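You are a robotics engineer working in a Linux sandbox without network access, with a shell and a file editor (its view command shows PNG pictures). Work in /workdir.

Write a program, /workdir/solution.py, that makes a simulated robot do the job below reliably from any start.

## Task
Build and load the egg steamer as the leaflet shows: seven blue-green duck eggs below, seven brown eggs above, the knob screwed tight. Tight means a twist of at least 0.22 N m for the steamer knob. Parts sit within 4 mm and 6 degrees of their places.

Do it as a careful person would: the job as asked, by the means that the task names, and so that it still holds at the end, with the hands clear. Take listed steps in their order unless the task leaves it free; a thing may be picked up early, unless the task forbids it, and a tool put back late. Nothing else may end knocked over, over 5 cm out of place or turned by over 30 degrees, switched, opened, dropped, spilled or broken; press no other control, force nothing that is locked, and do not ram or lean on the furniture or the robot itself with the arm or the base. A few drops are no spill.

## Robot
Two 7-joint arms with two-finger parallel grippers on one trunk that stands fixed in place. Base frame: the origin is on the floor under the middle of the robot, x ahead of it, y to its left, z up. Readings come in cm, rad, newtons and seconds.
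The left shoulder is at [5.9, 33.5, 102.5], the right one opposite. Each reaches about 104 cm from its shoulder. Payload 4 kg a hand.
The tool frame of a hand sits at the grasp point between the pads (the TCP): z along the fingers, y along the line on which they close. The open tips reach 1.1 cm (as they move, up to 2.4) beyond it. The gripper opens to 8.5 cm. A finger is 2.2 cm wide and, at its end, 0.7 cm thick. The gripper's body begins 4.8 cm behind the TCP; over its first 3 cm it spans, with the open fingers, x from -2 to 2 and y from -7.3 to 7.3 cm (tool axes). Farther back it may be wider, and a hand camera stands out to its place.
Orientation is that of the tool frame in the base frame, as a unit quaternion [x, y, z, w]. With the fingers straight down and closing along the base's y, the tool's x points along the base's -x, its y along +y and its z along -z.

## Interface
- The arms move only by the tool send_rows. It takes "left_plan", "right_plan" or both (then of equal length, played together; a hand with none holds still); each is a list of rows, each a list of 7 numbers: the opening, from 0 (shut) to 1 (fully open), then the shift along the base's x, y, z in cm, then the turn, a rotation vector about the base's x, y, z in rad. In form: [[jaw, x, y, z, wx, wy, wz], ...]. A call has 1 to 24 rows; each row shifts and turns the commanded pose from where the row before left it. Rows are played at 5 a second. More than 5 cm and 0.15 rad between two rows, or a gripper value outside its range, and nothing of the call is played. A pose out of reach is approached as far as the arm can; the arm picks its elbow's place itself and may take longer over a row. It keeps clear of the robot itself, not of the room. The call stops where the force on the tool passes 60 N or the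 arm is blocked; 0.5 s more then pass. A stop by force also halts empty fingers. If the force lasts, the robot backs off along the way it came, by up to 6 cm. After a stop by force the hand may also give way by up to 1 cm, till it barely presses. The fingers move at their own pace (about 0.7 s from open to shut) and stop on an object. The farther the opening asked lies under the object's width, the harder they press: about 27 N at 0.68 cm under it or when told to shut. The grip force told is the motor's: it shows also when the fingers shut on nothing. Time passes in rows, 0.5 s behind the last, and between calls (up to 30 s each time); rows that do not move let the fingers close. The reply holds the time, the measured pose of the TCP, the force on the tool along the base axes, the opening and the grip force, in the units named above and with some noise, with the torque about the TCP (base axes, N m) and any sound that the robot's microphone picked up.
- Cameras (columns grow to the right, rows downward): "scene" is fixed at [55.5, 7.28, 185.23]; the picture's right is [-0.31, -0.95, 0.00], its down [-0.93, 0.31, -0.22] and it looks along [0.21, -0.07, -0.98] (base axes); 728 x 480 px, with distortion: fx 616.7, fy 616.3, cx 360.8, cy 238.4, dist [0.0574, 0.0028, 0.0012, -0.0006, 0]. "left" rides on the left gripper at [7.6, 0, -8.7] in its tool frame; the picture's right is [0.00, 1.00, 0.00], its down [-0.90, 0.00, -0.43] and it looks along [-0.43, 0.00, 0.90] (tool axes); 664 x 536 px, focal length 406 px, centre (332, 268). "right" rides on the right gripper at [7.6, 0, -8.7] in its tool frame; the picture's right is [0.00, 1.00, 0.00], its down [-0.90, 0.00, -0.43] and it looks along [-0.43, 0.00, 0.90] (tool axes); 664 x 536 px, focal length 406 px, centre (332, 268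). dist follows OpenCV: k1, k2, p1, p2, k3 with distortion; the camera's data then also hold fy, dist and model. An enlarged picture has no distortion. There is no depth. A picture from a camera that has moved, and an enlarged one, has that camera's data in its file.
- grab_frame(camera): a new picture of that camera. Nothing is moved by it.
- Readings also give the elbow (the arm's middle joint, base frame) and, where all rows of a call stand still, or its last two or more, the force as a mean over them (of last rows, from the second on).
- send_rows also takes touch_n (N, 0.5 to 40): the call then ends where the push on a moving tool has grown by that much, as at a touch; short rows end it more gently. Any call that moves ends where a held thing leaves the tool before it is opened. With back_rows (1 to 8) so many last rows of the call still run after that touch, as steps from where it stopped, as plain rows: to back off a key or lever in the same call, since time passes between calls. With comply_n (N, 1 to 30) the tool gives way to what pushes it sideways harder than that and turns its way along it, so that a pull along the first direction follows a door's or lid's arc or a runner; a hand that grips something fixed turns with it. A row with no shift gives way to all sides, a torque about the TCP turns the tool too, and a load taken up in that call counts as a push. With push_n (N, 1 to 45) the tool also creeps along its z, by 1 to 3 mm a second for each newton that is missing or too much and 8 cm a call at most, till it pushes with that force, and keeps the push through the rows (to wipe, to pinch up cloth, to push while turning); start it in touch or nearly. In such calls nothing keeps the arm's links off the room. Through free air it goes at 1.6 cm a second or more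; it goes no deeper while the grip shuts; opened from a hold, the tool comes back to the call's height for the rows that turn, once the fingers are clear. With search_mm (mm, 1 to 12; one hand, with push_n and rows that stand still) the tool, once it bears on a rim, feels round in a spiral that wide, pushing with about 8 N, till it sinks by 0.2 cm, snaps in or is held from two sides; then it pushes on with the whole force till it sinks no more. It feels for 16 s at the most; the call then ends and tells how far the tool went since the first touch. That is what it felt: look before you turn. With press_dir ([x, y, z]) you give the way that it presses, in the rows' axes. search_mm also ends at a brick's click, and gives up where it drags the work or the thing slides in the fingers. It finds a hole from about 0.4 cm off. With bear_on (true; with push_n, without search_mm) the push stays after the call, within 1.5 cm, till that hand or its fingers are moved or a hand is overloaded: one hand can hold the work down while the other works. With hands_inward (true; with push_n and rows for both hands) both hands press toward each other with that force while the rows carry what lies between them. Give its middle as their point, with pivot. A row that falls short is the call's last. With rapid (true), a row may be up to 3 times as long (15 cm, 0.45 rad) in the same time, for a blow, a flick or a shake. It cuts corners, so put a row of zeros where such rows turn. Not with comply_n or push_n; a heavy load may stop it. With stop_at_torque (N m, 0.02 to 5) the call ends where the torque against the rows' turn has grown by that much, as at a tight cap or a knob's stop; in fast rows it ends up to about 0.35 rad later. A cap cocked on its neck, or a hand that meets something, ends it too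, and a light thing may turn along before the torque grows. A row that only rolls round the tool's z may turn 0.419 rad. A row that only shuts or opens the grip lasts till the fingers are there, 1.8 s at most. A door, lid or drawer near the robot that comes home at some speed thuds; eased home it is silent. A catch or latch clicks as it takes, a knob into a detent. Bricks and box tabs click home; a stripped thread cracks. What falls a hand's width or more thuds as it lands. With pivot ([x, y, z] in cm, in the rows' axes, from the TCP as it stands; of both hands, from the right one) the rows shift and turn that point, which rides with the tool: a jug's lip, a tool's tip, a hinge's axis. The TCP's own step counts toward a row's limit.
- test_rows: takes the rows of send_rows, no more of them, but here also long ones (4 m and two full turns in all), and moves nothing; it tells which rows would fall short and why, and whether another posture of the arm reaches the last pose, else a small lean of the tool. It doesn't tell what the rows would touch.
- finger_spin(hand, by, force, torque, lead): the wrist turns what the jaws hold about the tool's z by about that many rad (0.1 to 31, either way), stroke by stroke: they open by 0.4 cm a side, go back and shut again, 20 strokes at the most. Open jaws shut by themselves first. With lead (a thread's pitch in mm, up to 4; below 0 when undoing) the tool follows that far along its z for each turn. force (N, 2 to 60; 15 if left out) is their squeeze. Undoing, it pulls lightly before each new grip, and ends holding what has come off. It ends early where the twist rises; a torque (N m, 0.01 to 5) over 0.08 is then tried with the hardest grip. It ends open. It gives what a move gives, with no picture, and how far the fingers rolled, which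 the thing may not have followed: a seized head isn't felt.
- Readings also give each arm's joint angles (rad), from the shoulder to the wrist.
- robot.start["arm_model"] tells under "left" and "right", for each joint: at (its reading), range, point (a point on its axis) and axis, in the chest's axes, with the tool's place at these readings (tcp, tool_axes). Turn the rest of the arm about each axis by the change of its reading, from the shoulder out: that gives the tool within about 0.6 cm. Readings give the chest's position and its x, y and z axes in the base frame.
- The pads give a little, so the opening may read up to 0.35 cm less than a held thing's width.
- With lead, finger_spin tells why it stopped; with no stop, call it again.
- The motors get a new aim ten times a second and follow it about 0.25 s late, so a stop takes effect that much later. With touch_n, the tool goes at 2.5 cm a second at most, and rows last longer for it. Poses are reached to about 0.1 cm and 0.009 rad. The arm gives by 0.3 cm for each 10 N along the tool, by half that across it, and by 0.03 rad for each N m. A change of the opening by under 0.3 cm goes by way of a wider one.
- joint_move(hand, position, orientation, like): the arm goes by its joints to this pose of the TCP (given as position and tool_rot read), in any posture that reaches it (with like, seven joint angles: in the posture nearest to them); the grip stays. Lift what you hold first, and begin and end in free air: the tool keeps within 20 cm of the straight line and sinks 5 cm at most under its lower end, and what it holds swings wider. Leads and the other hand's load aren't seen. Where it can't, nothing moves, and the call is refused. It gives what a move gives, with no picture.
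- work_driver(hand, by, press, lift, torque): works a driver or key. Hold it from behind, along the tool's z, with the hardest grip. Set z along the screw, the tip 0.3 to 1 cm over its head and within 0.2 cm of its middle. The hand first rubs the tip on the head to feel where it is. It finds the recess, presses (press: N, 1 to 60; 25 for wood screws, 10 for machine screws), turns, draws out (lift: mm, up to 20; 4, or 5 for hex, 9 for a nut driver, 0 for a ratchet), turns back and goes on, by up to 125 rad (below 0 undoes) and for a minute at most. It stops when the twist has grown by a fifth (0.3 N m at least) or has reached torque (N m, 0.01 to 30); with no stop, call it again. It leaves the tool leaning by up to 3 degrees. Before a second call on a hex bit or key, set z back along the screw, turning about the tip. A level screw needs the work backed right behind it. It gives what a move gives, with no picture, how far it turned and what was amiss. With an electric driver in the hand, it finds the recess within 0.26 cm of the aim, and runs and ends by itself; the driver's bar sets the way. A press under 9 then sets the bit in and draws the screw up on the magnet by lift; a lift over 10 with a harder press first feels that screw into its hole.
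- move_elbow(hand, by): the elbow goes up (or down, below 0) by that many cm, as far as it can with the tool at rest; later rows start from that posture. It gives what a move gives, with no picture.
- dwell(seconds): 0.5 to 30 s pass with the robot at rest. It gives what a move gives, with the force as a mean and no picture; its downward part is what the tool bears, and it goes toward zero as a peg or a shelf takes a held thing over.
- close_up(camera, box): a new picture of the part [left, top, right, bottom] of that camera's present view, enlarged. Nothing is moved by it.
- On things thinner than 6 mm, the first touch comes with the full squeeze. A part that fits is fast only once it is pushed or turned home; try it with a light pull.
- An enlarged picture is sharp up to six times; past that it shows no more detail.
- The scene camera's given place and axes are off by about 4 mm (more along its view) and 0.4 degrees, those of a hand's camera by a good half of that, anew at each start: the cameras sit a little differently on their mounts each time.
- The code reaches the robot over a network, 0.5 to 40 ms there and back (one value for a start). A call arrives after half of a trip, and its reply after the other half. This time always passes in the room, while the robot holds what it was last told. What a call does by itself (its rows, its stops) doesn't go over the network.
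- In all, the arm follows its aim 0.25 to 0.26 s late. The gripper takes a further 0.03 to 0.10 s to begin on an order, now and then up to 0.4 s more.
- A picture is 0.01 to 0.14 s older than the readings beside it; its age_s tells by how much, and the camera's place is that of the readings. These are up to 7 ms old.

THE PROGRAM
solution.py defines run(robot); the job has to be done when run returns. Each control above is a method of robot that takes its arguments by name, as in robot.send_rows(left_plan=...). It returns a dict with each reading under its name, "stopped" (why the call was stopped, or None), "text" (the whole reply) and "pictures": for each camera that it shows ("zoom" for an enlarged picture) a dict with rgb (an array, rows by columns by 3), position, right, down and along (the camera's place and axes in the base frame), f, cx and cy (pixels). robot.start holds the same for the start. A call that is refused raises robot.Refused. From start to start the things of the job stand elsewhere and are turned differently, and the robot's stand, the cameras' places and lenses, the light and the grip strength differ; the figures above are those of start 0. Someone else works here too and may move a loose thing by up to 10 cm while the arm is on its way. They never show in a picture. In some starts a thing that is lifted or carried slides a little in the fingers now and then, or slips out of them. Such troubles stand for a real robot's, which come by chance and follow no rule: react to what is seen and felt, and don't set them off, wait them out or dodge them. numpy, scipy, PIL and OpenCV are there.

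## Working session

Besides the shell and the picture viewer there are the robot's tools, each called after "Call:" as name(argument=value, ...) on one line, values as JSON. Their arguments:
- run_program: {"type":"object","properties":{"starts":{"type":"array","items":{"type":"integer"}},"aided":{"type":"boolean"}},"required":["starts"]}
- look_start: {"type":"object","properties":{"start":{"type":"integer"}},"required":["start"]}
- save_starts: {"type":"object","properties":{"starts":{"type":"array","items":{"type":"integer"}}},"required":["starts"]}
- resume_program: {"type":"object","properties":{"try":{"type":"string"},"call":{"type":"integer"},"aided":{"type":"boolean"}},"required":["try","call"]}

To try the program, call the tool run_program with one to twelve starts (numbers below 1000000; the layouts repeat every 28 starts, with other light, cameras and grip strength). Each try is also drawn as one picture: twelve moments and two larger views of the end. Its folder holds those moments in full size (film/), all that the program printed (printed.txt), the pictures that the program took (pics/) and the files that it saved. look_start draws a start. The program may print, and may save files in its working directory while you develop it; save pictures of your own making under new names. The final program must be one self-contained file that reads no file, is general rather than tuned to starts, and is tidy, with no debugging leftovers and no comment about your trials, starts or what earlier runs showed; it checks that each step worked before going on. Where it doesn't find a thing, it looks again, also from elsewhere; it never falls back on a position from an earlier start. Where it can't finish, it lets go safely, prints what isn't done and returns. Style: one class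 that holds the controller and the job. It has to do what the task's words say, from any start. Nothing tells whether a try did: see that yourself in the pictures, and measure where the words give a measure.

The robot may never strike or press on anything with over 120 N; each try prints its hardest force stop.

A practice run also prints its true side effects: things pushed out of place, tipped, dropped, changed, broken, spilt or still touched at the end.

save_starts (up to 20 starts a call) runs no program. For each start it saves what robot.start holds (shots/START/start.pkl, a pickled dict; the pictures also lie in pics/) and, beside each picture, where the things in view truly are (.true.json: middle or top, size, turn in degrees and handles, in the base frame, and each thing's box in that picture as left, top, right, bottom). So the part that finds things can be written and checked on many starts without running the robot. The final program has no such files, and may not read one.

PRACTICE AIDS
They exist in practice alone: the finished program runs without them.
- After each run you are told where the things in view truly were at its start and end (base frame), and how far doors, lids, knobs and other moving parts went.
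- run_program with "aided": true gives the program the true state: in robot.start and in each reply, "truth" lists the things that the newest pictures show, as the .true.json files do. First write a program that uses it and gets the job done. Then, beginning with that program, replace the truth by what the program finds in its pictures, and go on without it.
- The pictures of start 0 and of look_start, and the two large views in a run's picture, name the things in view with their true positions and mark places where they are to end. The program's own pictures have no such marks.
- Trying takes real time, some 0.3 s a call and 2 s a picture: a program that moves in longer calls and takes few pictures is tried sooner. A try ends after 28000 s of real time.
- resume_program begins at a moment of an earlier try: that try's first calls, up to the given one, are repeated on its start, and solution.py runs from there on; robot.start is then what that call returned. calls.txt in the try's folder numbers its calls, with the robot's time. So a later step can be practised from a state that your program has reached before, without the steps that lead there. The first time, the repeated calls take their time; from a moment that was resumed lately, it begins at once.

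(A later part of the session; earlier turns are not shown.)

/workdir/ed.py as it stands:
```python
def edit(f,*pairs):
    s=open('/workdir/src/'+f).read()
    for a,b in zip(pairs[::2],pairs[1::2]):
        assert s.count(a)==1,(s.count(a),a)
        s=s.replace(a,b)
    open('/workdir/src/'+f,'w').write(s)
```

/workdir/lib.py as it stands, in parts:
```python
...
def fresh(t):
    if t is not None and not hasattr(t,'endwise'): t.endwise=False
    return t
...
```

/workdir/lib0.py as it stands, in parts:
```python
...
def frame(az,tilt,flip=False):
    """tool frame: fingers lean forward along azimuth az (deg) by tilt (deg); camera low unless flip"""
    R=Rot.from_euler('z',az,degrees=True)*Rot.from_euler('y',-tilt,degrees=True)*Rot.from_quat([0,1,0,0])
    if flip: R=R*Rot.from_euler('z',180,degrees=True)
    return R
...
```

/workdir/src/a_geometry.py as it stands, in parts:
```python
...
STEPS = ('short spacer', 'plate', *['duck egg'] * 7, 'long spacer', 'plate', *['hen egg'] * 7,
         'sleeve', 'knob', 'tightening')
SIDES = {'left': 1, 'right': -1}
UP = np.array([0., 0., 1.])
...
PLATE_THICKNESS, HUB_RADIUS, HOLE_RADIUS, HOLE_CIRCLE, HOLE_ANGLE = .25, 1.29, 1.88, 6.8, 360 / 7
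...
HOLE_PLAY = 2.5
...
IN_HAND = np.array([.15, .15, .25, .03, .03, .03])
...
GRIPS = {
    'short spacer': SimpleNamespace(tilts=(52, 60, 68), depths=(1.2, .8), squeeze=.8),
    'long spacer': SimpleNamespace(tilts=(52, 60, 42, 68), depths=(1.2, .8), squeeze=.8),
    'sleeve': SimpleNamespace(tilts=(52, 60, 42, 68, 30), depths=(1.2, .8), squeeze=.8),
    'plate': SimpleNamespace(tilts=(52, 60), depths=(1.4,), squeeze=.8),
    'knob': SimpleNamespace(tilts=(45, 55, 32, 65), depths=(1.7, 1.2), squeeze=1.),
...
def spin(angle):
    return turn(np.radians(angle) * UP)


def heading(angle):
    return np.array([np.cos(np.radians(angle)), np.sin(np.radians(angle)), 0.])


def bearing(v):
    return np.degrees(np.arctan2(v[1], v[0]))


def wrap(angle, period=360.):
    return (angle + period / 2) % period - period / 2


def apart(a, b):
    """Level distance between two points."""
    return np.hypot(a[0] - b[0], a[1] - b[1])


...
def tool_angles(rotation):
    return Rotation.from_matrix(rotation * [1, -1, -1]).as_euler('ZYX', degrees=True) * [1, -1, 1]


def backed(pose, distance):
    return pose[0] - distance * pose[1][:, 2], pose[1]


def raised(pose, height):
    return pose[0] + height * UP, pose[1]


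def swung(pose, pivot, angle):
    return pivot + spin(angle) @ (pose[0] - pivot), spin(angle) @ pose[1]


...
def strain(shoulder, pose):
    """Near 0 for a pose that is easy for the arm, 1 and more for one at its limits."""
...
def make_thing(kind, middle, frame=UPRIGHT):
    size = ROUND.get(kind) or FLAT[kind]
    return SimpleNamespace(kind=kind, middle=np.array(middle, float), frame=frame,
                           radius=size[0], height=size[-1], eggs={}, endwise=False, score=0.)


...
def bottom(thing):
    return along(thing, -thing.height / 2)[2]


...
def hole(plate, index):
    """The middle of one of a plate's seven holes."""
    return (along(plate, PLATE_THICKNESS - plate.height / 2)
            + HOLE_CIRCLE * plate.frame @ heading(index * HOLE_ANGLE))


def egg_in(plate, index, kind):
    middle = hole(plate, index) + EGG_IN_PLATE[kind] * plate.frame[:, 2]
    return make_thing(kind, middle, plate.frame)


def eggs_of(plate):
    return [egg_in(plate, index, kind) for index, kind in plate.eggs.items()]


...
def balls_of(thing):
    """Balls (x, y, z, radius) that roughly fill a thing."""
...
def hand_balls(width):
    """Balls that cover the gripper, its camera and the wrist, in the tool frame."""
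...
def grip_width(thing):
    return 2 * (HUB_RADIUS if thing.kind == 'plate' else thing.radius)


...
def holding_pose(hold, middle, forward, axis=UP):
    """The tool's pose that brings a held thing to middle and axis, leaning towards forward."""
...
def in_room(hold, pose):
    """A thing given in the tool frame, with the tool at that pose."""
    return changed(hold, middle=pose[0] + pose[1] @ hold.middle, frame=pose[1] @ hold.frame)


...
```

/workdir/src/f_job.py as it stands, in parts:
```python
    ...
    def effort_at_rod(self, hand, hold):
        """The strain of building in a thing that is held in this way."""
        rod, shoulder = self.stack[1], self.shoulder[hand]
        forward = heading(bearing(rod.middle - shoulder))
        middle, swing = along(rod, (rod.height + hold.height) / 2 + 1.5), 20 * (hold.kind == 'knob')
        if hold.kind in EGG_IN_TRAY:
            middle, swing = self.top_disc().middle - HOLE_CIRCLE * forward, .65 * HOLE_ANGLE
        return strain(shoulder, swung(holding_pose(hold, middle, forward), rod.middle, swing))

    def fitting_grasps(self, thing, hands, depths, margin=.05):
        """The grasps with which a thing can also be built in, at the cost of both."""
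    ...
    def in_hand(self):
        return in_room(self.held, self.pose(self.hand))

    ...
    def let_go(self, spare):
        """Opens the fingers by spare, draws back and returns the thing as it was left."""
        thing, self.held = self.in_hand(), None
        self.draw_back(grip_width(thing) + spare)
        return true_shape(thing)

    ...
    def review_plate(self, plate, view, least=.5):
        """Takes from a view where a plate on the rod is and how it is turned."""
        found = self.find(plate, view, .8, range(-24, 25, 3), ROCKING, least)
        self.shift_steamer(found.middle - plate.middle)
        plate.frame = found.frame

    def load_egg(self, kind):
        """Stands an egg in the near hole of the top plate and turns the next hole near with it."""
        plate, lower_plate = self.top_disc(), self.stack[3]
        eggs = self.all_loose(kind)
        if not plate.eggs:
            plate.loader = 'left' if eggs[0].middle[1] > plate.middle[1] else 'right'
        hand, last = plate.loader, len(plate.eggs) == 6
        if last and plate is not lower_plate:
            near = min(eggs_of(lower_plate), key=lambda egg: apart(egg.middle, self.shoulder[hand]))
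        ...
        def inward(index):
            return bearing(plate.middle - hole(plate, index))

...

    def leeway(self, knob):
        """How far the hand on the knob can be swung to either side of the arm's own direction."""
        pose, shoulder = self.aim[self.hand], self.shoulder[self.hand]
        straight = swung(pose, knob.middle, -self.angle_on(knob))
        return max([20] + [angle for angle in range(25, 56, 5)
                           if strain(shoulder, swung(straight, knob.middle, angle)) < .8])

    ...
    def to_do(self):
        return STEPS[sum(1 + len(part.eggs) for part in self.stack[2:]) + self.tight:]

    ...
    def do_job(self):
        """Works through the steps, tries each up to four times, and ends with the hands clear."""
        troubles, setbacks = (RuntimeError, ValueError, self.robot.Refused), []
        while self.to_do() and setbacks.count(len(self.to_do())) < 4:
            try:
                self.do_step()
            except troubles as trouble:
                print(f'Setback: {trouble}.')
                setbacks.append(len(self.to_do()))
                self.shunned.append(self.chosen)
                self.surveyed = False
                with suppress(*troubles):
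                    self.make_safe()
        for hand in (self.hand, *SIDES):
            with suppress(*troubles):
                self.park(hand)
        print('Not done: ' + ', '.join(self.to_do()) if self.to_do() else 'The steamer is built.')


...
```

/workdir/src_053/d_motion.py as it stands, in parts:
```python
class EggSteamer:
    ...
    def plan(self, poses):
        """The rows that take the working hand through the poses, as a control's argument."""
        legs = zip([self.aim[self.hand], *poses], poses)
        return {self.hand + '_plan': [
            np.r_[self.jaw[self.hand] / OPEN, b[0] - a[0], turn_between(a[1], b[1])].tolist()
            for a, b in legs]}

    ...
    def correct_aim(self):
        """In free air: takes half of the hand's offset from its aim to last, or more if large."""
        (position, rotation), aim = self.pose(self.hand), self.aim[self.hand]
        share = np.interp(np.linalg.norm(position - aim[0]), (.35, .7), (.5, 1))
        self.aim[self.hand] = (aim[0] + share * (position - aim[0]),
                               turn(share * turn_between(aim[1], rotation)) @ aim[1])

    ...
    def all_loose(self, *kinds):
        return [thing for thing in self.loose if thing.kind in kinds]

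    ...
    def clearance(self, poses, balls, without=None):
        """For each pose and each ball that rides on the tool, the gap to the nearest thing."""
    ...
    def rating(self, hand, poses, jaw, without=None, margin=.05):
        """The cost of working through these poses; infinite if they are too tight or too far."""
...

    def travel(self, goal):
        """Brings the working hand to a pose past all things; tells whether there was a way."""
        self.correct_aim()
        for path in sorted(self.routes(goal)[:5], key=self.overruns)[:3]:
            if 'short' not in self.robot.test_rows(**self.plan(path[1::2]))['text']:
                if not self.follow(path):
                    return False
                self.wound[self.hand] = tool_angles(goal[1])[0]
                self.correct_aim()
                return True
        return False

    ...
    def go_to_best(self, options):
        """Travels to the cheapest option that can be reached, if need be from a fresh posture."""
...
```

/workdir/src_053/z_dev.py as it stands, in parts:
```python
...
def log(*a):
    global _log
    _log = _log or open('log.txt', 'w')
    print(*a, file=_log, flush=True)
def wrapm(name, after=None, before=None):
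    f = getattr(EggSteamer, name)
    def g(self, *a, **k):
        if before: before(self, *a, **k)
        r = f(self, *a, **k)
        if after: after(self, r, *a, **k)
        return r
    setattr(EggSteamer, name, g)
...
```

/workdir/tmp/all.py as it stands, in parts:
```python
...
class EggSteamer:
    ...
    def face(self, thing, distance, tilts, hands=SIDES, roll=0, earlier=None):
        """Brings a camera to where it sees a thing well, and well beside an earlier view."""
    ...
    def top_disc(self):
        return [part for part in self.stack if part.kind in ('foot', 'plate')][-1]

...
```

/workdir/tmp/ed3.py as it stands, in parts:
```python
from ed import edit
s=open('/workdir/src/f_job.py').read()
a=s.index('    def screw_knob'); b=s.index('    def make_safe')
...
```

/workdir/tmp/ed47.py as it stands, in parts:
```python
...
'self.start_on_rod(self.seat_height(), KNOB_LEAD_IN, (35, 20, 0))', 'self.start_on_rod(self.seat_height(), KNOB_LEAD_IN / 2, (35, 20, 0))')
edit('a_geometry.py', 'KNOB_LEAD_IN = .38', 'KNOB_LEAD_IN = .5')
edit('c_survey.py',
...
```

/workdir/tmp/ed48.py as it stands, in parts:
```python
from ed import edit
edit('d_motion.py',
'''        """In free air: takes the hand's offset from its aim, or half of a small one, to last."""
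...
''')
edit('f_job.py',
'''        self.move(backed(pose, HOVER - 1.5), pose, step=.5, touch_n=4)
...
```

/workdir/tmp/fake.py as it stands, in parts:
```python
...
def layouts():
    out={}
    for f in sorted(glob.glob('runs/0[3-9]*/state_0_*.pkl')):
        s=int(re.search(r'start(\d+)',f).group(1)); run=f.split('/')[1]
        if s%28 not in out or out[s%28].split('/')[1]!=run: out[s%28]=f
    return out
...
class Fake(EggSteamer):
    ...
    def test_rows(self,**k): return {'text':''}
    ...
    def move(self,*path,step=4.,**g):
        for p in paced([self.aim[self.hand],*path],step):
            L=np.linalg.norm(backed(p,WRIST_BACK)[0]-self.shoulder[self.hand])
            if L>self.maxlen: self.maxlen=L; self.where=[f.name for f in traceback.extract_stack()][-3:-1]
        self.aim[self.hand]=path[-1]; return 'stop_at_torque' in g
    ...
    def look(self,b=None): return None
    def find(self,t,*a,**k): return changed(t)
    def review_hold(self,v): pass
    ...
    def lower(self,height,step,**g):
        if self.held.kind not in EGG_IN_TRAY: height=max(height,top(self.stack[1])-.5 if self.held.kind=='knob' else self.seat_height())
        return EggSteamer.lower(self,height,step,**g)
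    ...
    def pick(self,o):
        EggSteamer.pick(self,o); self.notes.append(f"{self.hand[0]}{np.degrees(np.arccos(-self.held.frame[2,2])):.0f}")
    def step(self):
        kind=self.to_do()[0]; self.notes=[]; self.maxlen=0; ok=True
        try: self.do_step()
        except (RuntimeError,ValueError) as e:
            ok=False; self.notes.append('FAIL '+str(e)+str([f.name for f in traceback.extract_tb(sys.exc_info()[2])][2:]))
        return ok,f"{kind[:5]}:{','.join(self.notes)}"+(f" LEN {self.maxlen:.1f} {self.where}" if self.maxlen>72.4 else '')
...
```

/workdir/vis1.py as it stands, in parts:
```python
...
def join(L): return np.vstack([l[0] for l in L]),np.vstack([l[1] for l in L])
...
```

View /workdir/tmp/m1.png

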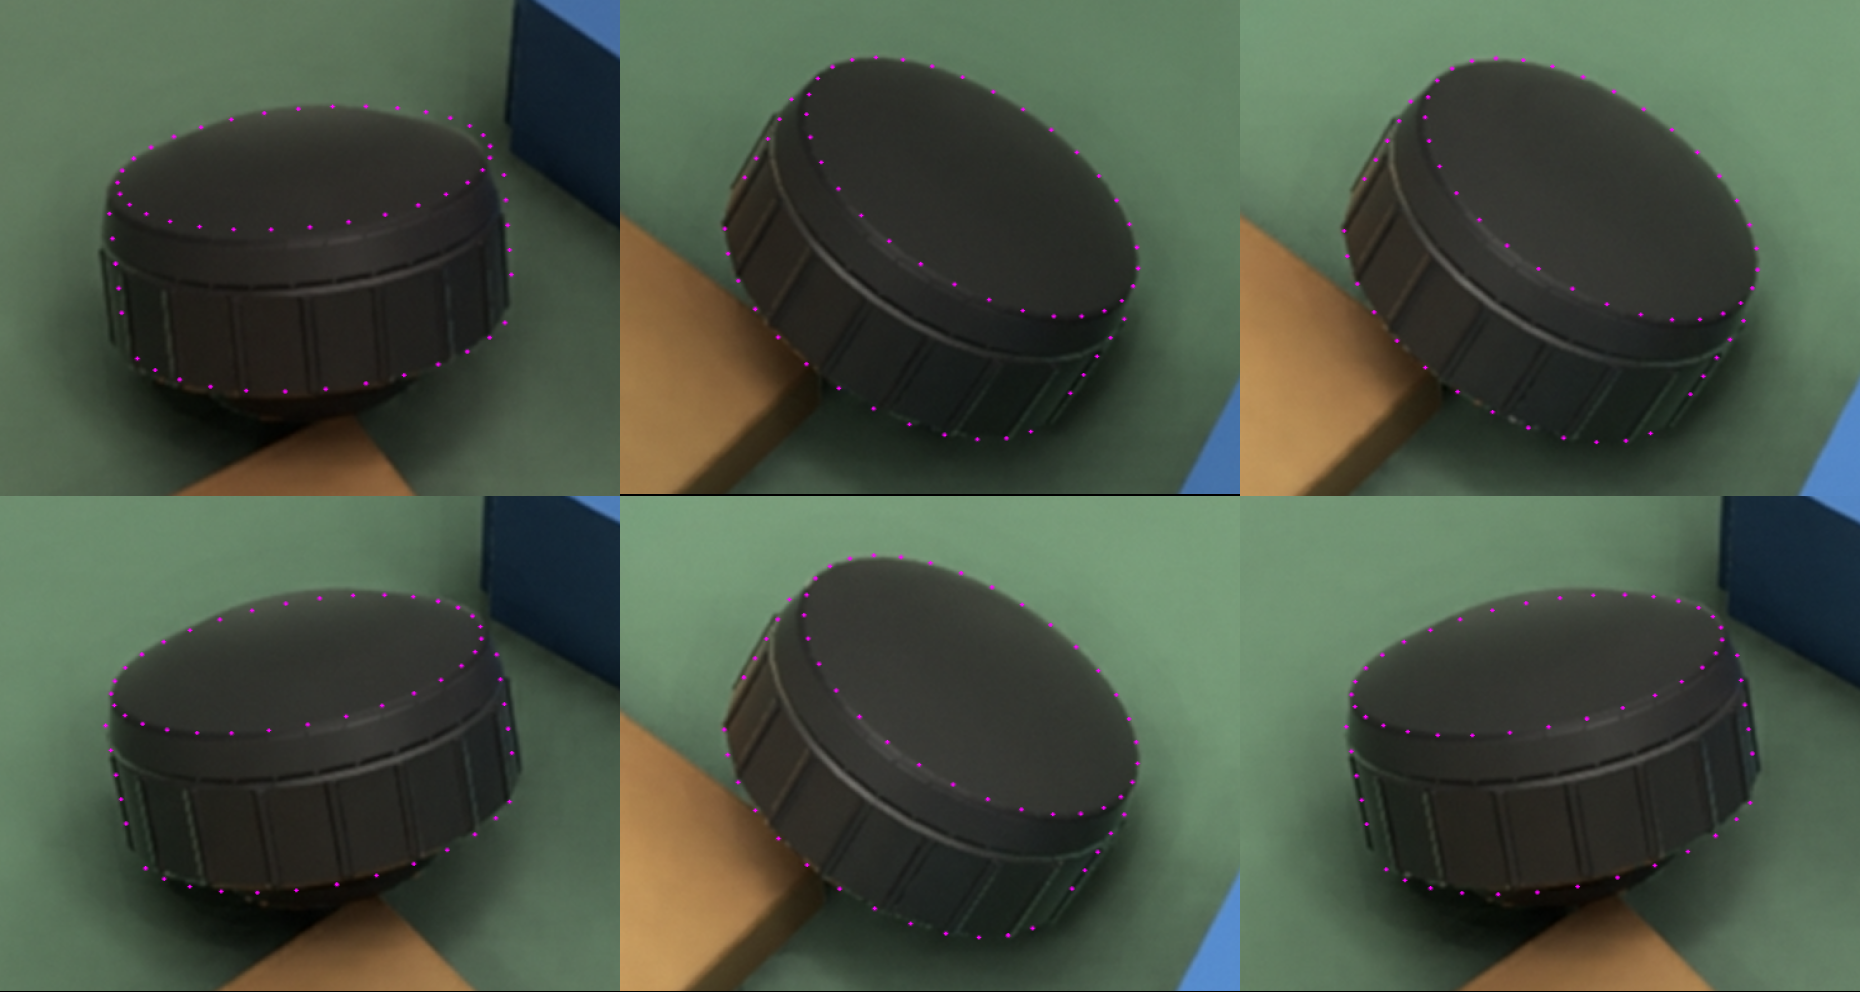

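```bash
cd /workdir; cp -r src src_058; cat > tmp/e1.py <<'EOF'
from ed import edit
s=open('src/f_job.py').read()
a=s.index("    def load_egg(self, kind):"); b=s.index("    def leeway(self, knob):")
new='''    def lead(self, plate, index):
        """How far a hole has been turned past the place where it is easiest to fill."""
        straight = bearing(plate.middle - self.shoulder[plate.loader])
        return wrap(SIDES[plate.loader] * (inward(plate, index) - straight) + 10)

    def near_holes(self, plate):
        """The empty holes within reach, the one that has been turned farthest first."""
        most = 60 if 0 < len(plate.eggs) < 6 else 35
        near = [k for k in range(7) if k not in plate.eggs and -25 < self.lead(plate, k) < most]
        return sorted(near, key=lambda k: -self.lead(plate, k))

    def take_egg(self, kind, plate):
        """Picks up an egg for a plate; one of its own if it must be turned to an empty hole."""
        eggs, lower_plate = self.all_loose(kind), self.stack[3]
        plate.loader = plate.loader or ('left' if eggs[0].middle[1] > plate.middle[1] else 'right')
        hands, depths = [plate.loader], GRIPS[kind].depths
        if not self.near_holes(plate):
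            index = min(plate.eggs, key=lambda k: abs(self.lead(plate, k) - 5))
            eggs, depths = [egg_in(plate, index, plate.eggs.pop(index))], depths[-1:]
        elif len(plate.eggs) == 6:
            depths = depths[-1:]
            if plate is not lower_plate:
                shoulder = self.shoulder[plate.loader]
                near = min(eggs_of(lower_plate), key=lambda egg: apart(egg.middle, shoulder))
                self.face(near, 26, (78, 70), hands)
                self.review_plate(lower_plate, self.look(balls_of(lower_plate)), .3)
        self.pick([grasp for egg in eggs for grasp in self.fitting_grasps(egg, hands, depths)])

    def turn_plate(self, plate, angle):
        """Turns a plate with the held egg; the hand turns along as far as the arm lets it."""
        pose, middle = self.aim[self.hand], in_room(self.held, self.aim[self.hand]).middle
        angles = [*np.linspace(0, angle + HOLE_PLAY * np.sign(angle), 9)[1:], angle]
        ways = []
        for lag in (0, .35, .7):
            way = [swung(swung(pose, middle, -lag * a), plate.middle, a) for a in angles]
            whole = [*way, swung(way[-1], middle, angle / 12), backed(way[-1], 2)]
            if self.clearance(whole, hand_balls(grip_width(self.held) + .5)).min() > .05 or not lag:
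                effort = max(strain(self.shoulder[self.hand], pose) for pose in way)
                ways.append((lag + 4 * max(effort - .7, 0) + 9 * self.falls_short(whole), way))
        if self.move(*min(ways, key=lambda pair: pair[0])[1], step=2, touch_n=7):
            angle = wrap(bearing(self.in_hand().middle - plate.middle)
                         - bearing(middle - plate.middle))
        plate.frame = spin(angle) @ plate.frame

    def load_egg(self, kind):
        """Stands an egg in a near hole of the top plate and turns the next hole near with it."""
        plate, lower_plate = self.top_disc(), self.stack[3]
        self.take_egg(kind, plate)
        hand, side, index = self.hand, SIDES[self.hand], self.near_holes(plate)[0]

        def seated(offset):
            egg = egg_in(plate, index, kind)
            return holding_pose(self.held, egg.middle, heading(inward(plate, index) + offset),
                                egg.frame[:, 2])

        def swing():
            if len(plate.eggs) < 6:
                return side * (HOLE_ANGLE - self.lead(plate, index))
            return wrap(bearing(lower_plate.frame[:, 0]) - bearing(plate.frame[:, 0]), HOLE_ANGLE)

        options = []
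        for offset in range(-25, 26, 5):
            pose = seated(offset)
            way = [pose, backed(pose, 2), raised(pose, 3)]
            effort = strain(self.shoulder[hand], swung(pose, plate.middle, swing()))
            cost = self.rating(hand, way, grip_width(self.held) + .5) + np.clip(effort - .6, 0, .5)
            options.append(SimpleNamespace(
                cost=cost + abs(offset + 15 * side) / 100, hand=hand, offset=offset,
                pose=(pose[0] + 6.5 * UP - 5 * heading(inward(plate, index)), pose[1])))
        offset = self.go_to_best(options).offset
        view = self.look()
        self.review_plate(plate, view)
        self.review_hold(view)
        pose = seated(offset)
        self.move(raised(pose, 5.5), raised(pose, 3), step=2.5)
        self.correct_aim()
        if self.move(raised(pose, .45), step=.5, touch_n=4):
            raise RuntimeError(f'the {kind} does not go into its hole')
        if abs(swing()) > 1:
            self.turn_plate(plate, swing())
        egg = egg_in(plate, index, kind)
        self.lower(bottom(egg) - .05, .15, touch_n=3)
        self.let_go(.5)
        self.find(egg, self.look(balls_of(egg)), .4, freedom=IN_HAND)
        plate.eggs[index] = kind

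'''
open('src/f_job.py','w').write(s[:a]+new+s[b:])
edit('f_job.py', ".65 * HOLE_ANGLE", ".55 * HOLE_ANGLE",
'''        """Works through the steps, tries each up to four times, and ends with the hands clear."""
        troubles, setbacks = (RuntimeError, ValueError, self.robot.Refused), []
        while self.to_do() and setbacks.count(len(self.to_do())) < 4:
            try:
''','''        """Works through the steps, tries each up to five times, and ends with the hands clear."""
        troubles, setbacks = (RuntimeError, ValueError, self.robot.Refused), []
        for _ in range(3 * len(STEPS)):
            if not self.to_do() or setbacks.count(len(self.to_do())) == 5:
                break
            try:
''')
edit('a_geometry.py', '''def egg_in(plate, index, kind):''', '''def inward(plate, index):
    """The bearing from one of a plate's holes to its middle."""
    return bearing(plate.middle - hole(plate, index))


def egg_in(plate, index, kind):''',
'''    return SimpleNamespace(kind=kind, middle=np.array(middle, float), frame=frame,
                           radius=size[0], height=size[-1], eggs={}, endwise=False, score=0.)''',
'''    return SimpleNamespace(kind=kind, middle=np.array(middle, float), frame=frame, radius=size[0],
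                           height=size[-1], eggs={}, loader=None, endwise=False, score=0.)''')
edit('d_motion.py', '''    def travel(self, goal):''', '''    def falls_short(self, path):
        return 'short' in self.robot.test_rows(**self.plan(path))['text']

    def travel(self, goal):''', "if 'short' not in self.robot.test_rows(**self.plan(path[1::2]))['text']:", "if not self.falls_short(path[1::2]):")
open('src/z_dev.py','a').write('''
wrapm('falls_short', lambda self, r, path: r and log('    SHORT', len(path), path[-1][0], tool_angles(path[-1][1])))
''')
EOF
./py tmp/e1.py; sed -i "s/    if t is not None and not hasattr(t,'endwise'): t.endwise=False/    if t is not None and not hasattr(t,'endwise'): t.endwise=False\n    if t is not None and not hasattr(t,'loader'): t.loader=None/" lib.py; awk 'length>100' src/[a-w]*.py
cat > tmp/t.py <<'EOF'
import sys; sys.path.insert(0,'tmp')
from fake import *
L=layouts()
for n,k,ang in ((27,8,130),(3,15,-110)):
    j=Fake(L[n]); out=[]; done=False
    while j.to_do() and len(out)<40:
        if len(STEPS)-len(j.to_do())==k and not done: p=j.top_disc(); p.frame=spin(ang)@p.frame; done=True; out.append('|')
        ok,s=j.step(); out.append(s+f'[{len(j.to_do())}]')
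        if not ok or len(STEPS)-len(j.to_do())>k+2: break
    print(n,' '.join(out),flush=True)
EOF
export OMP_NUM_THREADS=1 OPENBLAS_NUM_THREADS=1; time ./py tmp/t.py; grep -A14 "TROUBLE.*not where" -B10 runs/058_start83/log.txt | grep -v "close_up" | cut -c1-200 | head -12; cat tmp/x_faults.py | head -30
```

```text
27 short:r52[20] plate:l52[19] duck :l42[18] duck :l42[17] duck :l42[16] duck :l42[15] duck :l42[14] duck :l42[13] | duck :l48 LEN 74.4 ['load_egg', 'turn_plate'][13] duck :l42 LEN 75.4 ['load_egg', 'turn_plate'][13] duck :l42 LEN 75.4 ['load_egg', 'turn_plate'][13] duck :l42 LEN 75.4 ['load_egg', 'turn_plate'][13] duck :l42[13] duck :l42[12] long :r52[11] plate:r52[10]
3 short:l52[20] plate:l52[19] duck :l35[18] duck :l35[17] duck :l35[16] duck :l35[15] duck :l35[14] duck :l35[13] duck :l35[12] long :l52[11] plate:r52[10] hen e:r35[9] hen e:r35[8] hen e:r35[7] hen e:r35[6] | hen e:r35[5] hen e:r35[4] hen e:r35[4] hen e:r35[4] hen e:r35[4] hen e:r35[4] hen e:r35[3]
  t=536.1 send_ l n=10 [84.18 -5.57 80.52] [-9. 46.  2.] F[-0.2, 0.5, -0.5] T[0.02, 0.0, 0.03] w4.65 g11.7 q[ 1.   1.5  1.4  0.9  1.7 -0.7 -3. ] e[ 31.  -1. 105.] {'touch_n': 7} ['left hand out of rea
    OFF 0.67 [-0.23  0.63  0.03] ['do_step', 'load_egg']
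  t=538.6 send_ l n=6 [84.19 -5.53 80.04] [-9. 46.  2.] F[0.3, -0.2, 0.1] T[0.03, 0.02, -0.03] w4.65 g11.8 q[ 1.   1.5  1.4  0.9  1.6 -0.7 -3. ] e[ 31.  -1. 104.] {'touch_n': 3} 
    OFF 0.71 [-0.22  0.67  0.05] ['load_egg', 'lower']
  t=539.5 send_ l n=1 [84.16 -5.62 80.03] [-9. 46.  2.] F[-1.3, 0.2, 0.3] T[-0.02, -0.01, 0.01] w5.21 g0.1 q[ 1.   1.5  1.4  0.9  1.6 -0.7 -3. ] e[ 31.  -1. 104.]  
  t=541.2 send_ l n=6 [79.67 -5.33 85.71] [-9. 46.  2.] F[-0.1, -0.6, -0.5] T[0.03, -0.05, 0.0] w5.21 g0.0 q[ 1.1  1.4  1.5  1.1  1.6 -0.8 -2.9] e[ 26.  -3. 108.]  
    OFF 0.9 [-0.41  0.8   0.05] ['let_go', 'draw_back']
  settled 0.05 cm 0.00 deg
  view 43
TROUBLE RuntimeError: the duck egg is not where it was expected last fit duck egg [84.98 -6.08 78.92] 0.23 ['do_job', 'do_step', 'load_egg', 'find']
  t=543.3 send_ l n=1 [79.69 -5.32 85.67] [-9. 46.  2.] F[0.8, -0.1, 0.3] T[0.02, 0.0, -0.05] w6.0 g0.1 q[ 1.1  1.4  1.5  1.1  1.6 -0.8 -2.9] e[ 26.  -3. 108.]  
  t=545.0 send_ l n=6 [77.01 -5.16 88.6 ] [-9. 46.  2.] F[0.1, -0.1, 0.2] T[-0.02, 0.03, -0.01] w6.0 g0.0 q[ 1.2  1.4  1.5  1.2  1.6 -0.8 -2.9] e[ 23.  -4. 111.]  


# ---- development: made-up faults, to exercise the recovery
_rng, _done = None, set()
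def _rand(self):
    global _rng
    _rng = _rng or np.random.default_rng(int(abs(np.sum(self.robot.start['left_wrist_force']) * 1e3 + self.robot.start['left_position'][0] * 1e4)))
    return _rng.random()
def _resurvey(self):
    k = len(self.to_do())
    if self.surveyed and ('s', k) not in _done:
        _done.add(('s', k))
        if _rand(self) < P_SURVEY:
            log('FAULT resurvey', len(STEPS) - k); self.surveyed = False
wrapm('do_step', None, _resurvey)
def _drop(self, r, options):
    k = len(self.to_do())
    if ('d', k) not in _done:
        _done.add(('d', k))
        if _rand(self) < (P_EGG if 'egg' in self.held.kind else P_DROP):
            log('FAULT drop', self.held.kind)
            w = grip_width(self.held); self.grip(w + .7); self.grip(w - .8); self.check_hold()
wrapm('pick', _drop)
wrapm('count_eggs', lambda self, r, plate, view: log('    count', self._n, '->', len(plate.eggs)), lambda self, plate, view: setattr(self, '_n', len(plate.eggs)))
P_SURVEY, P_DROP, P_EGG = .4, .6, .08
real	1m4.589s
user	1m4.273s
sys	0m0.051s
```

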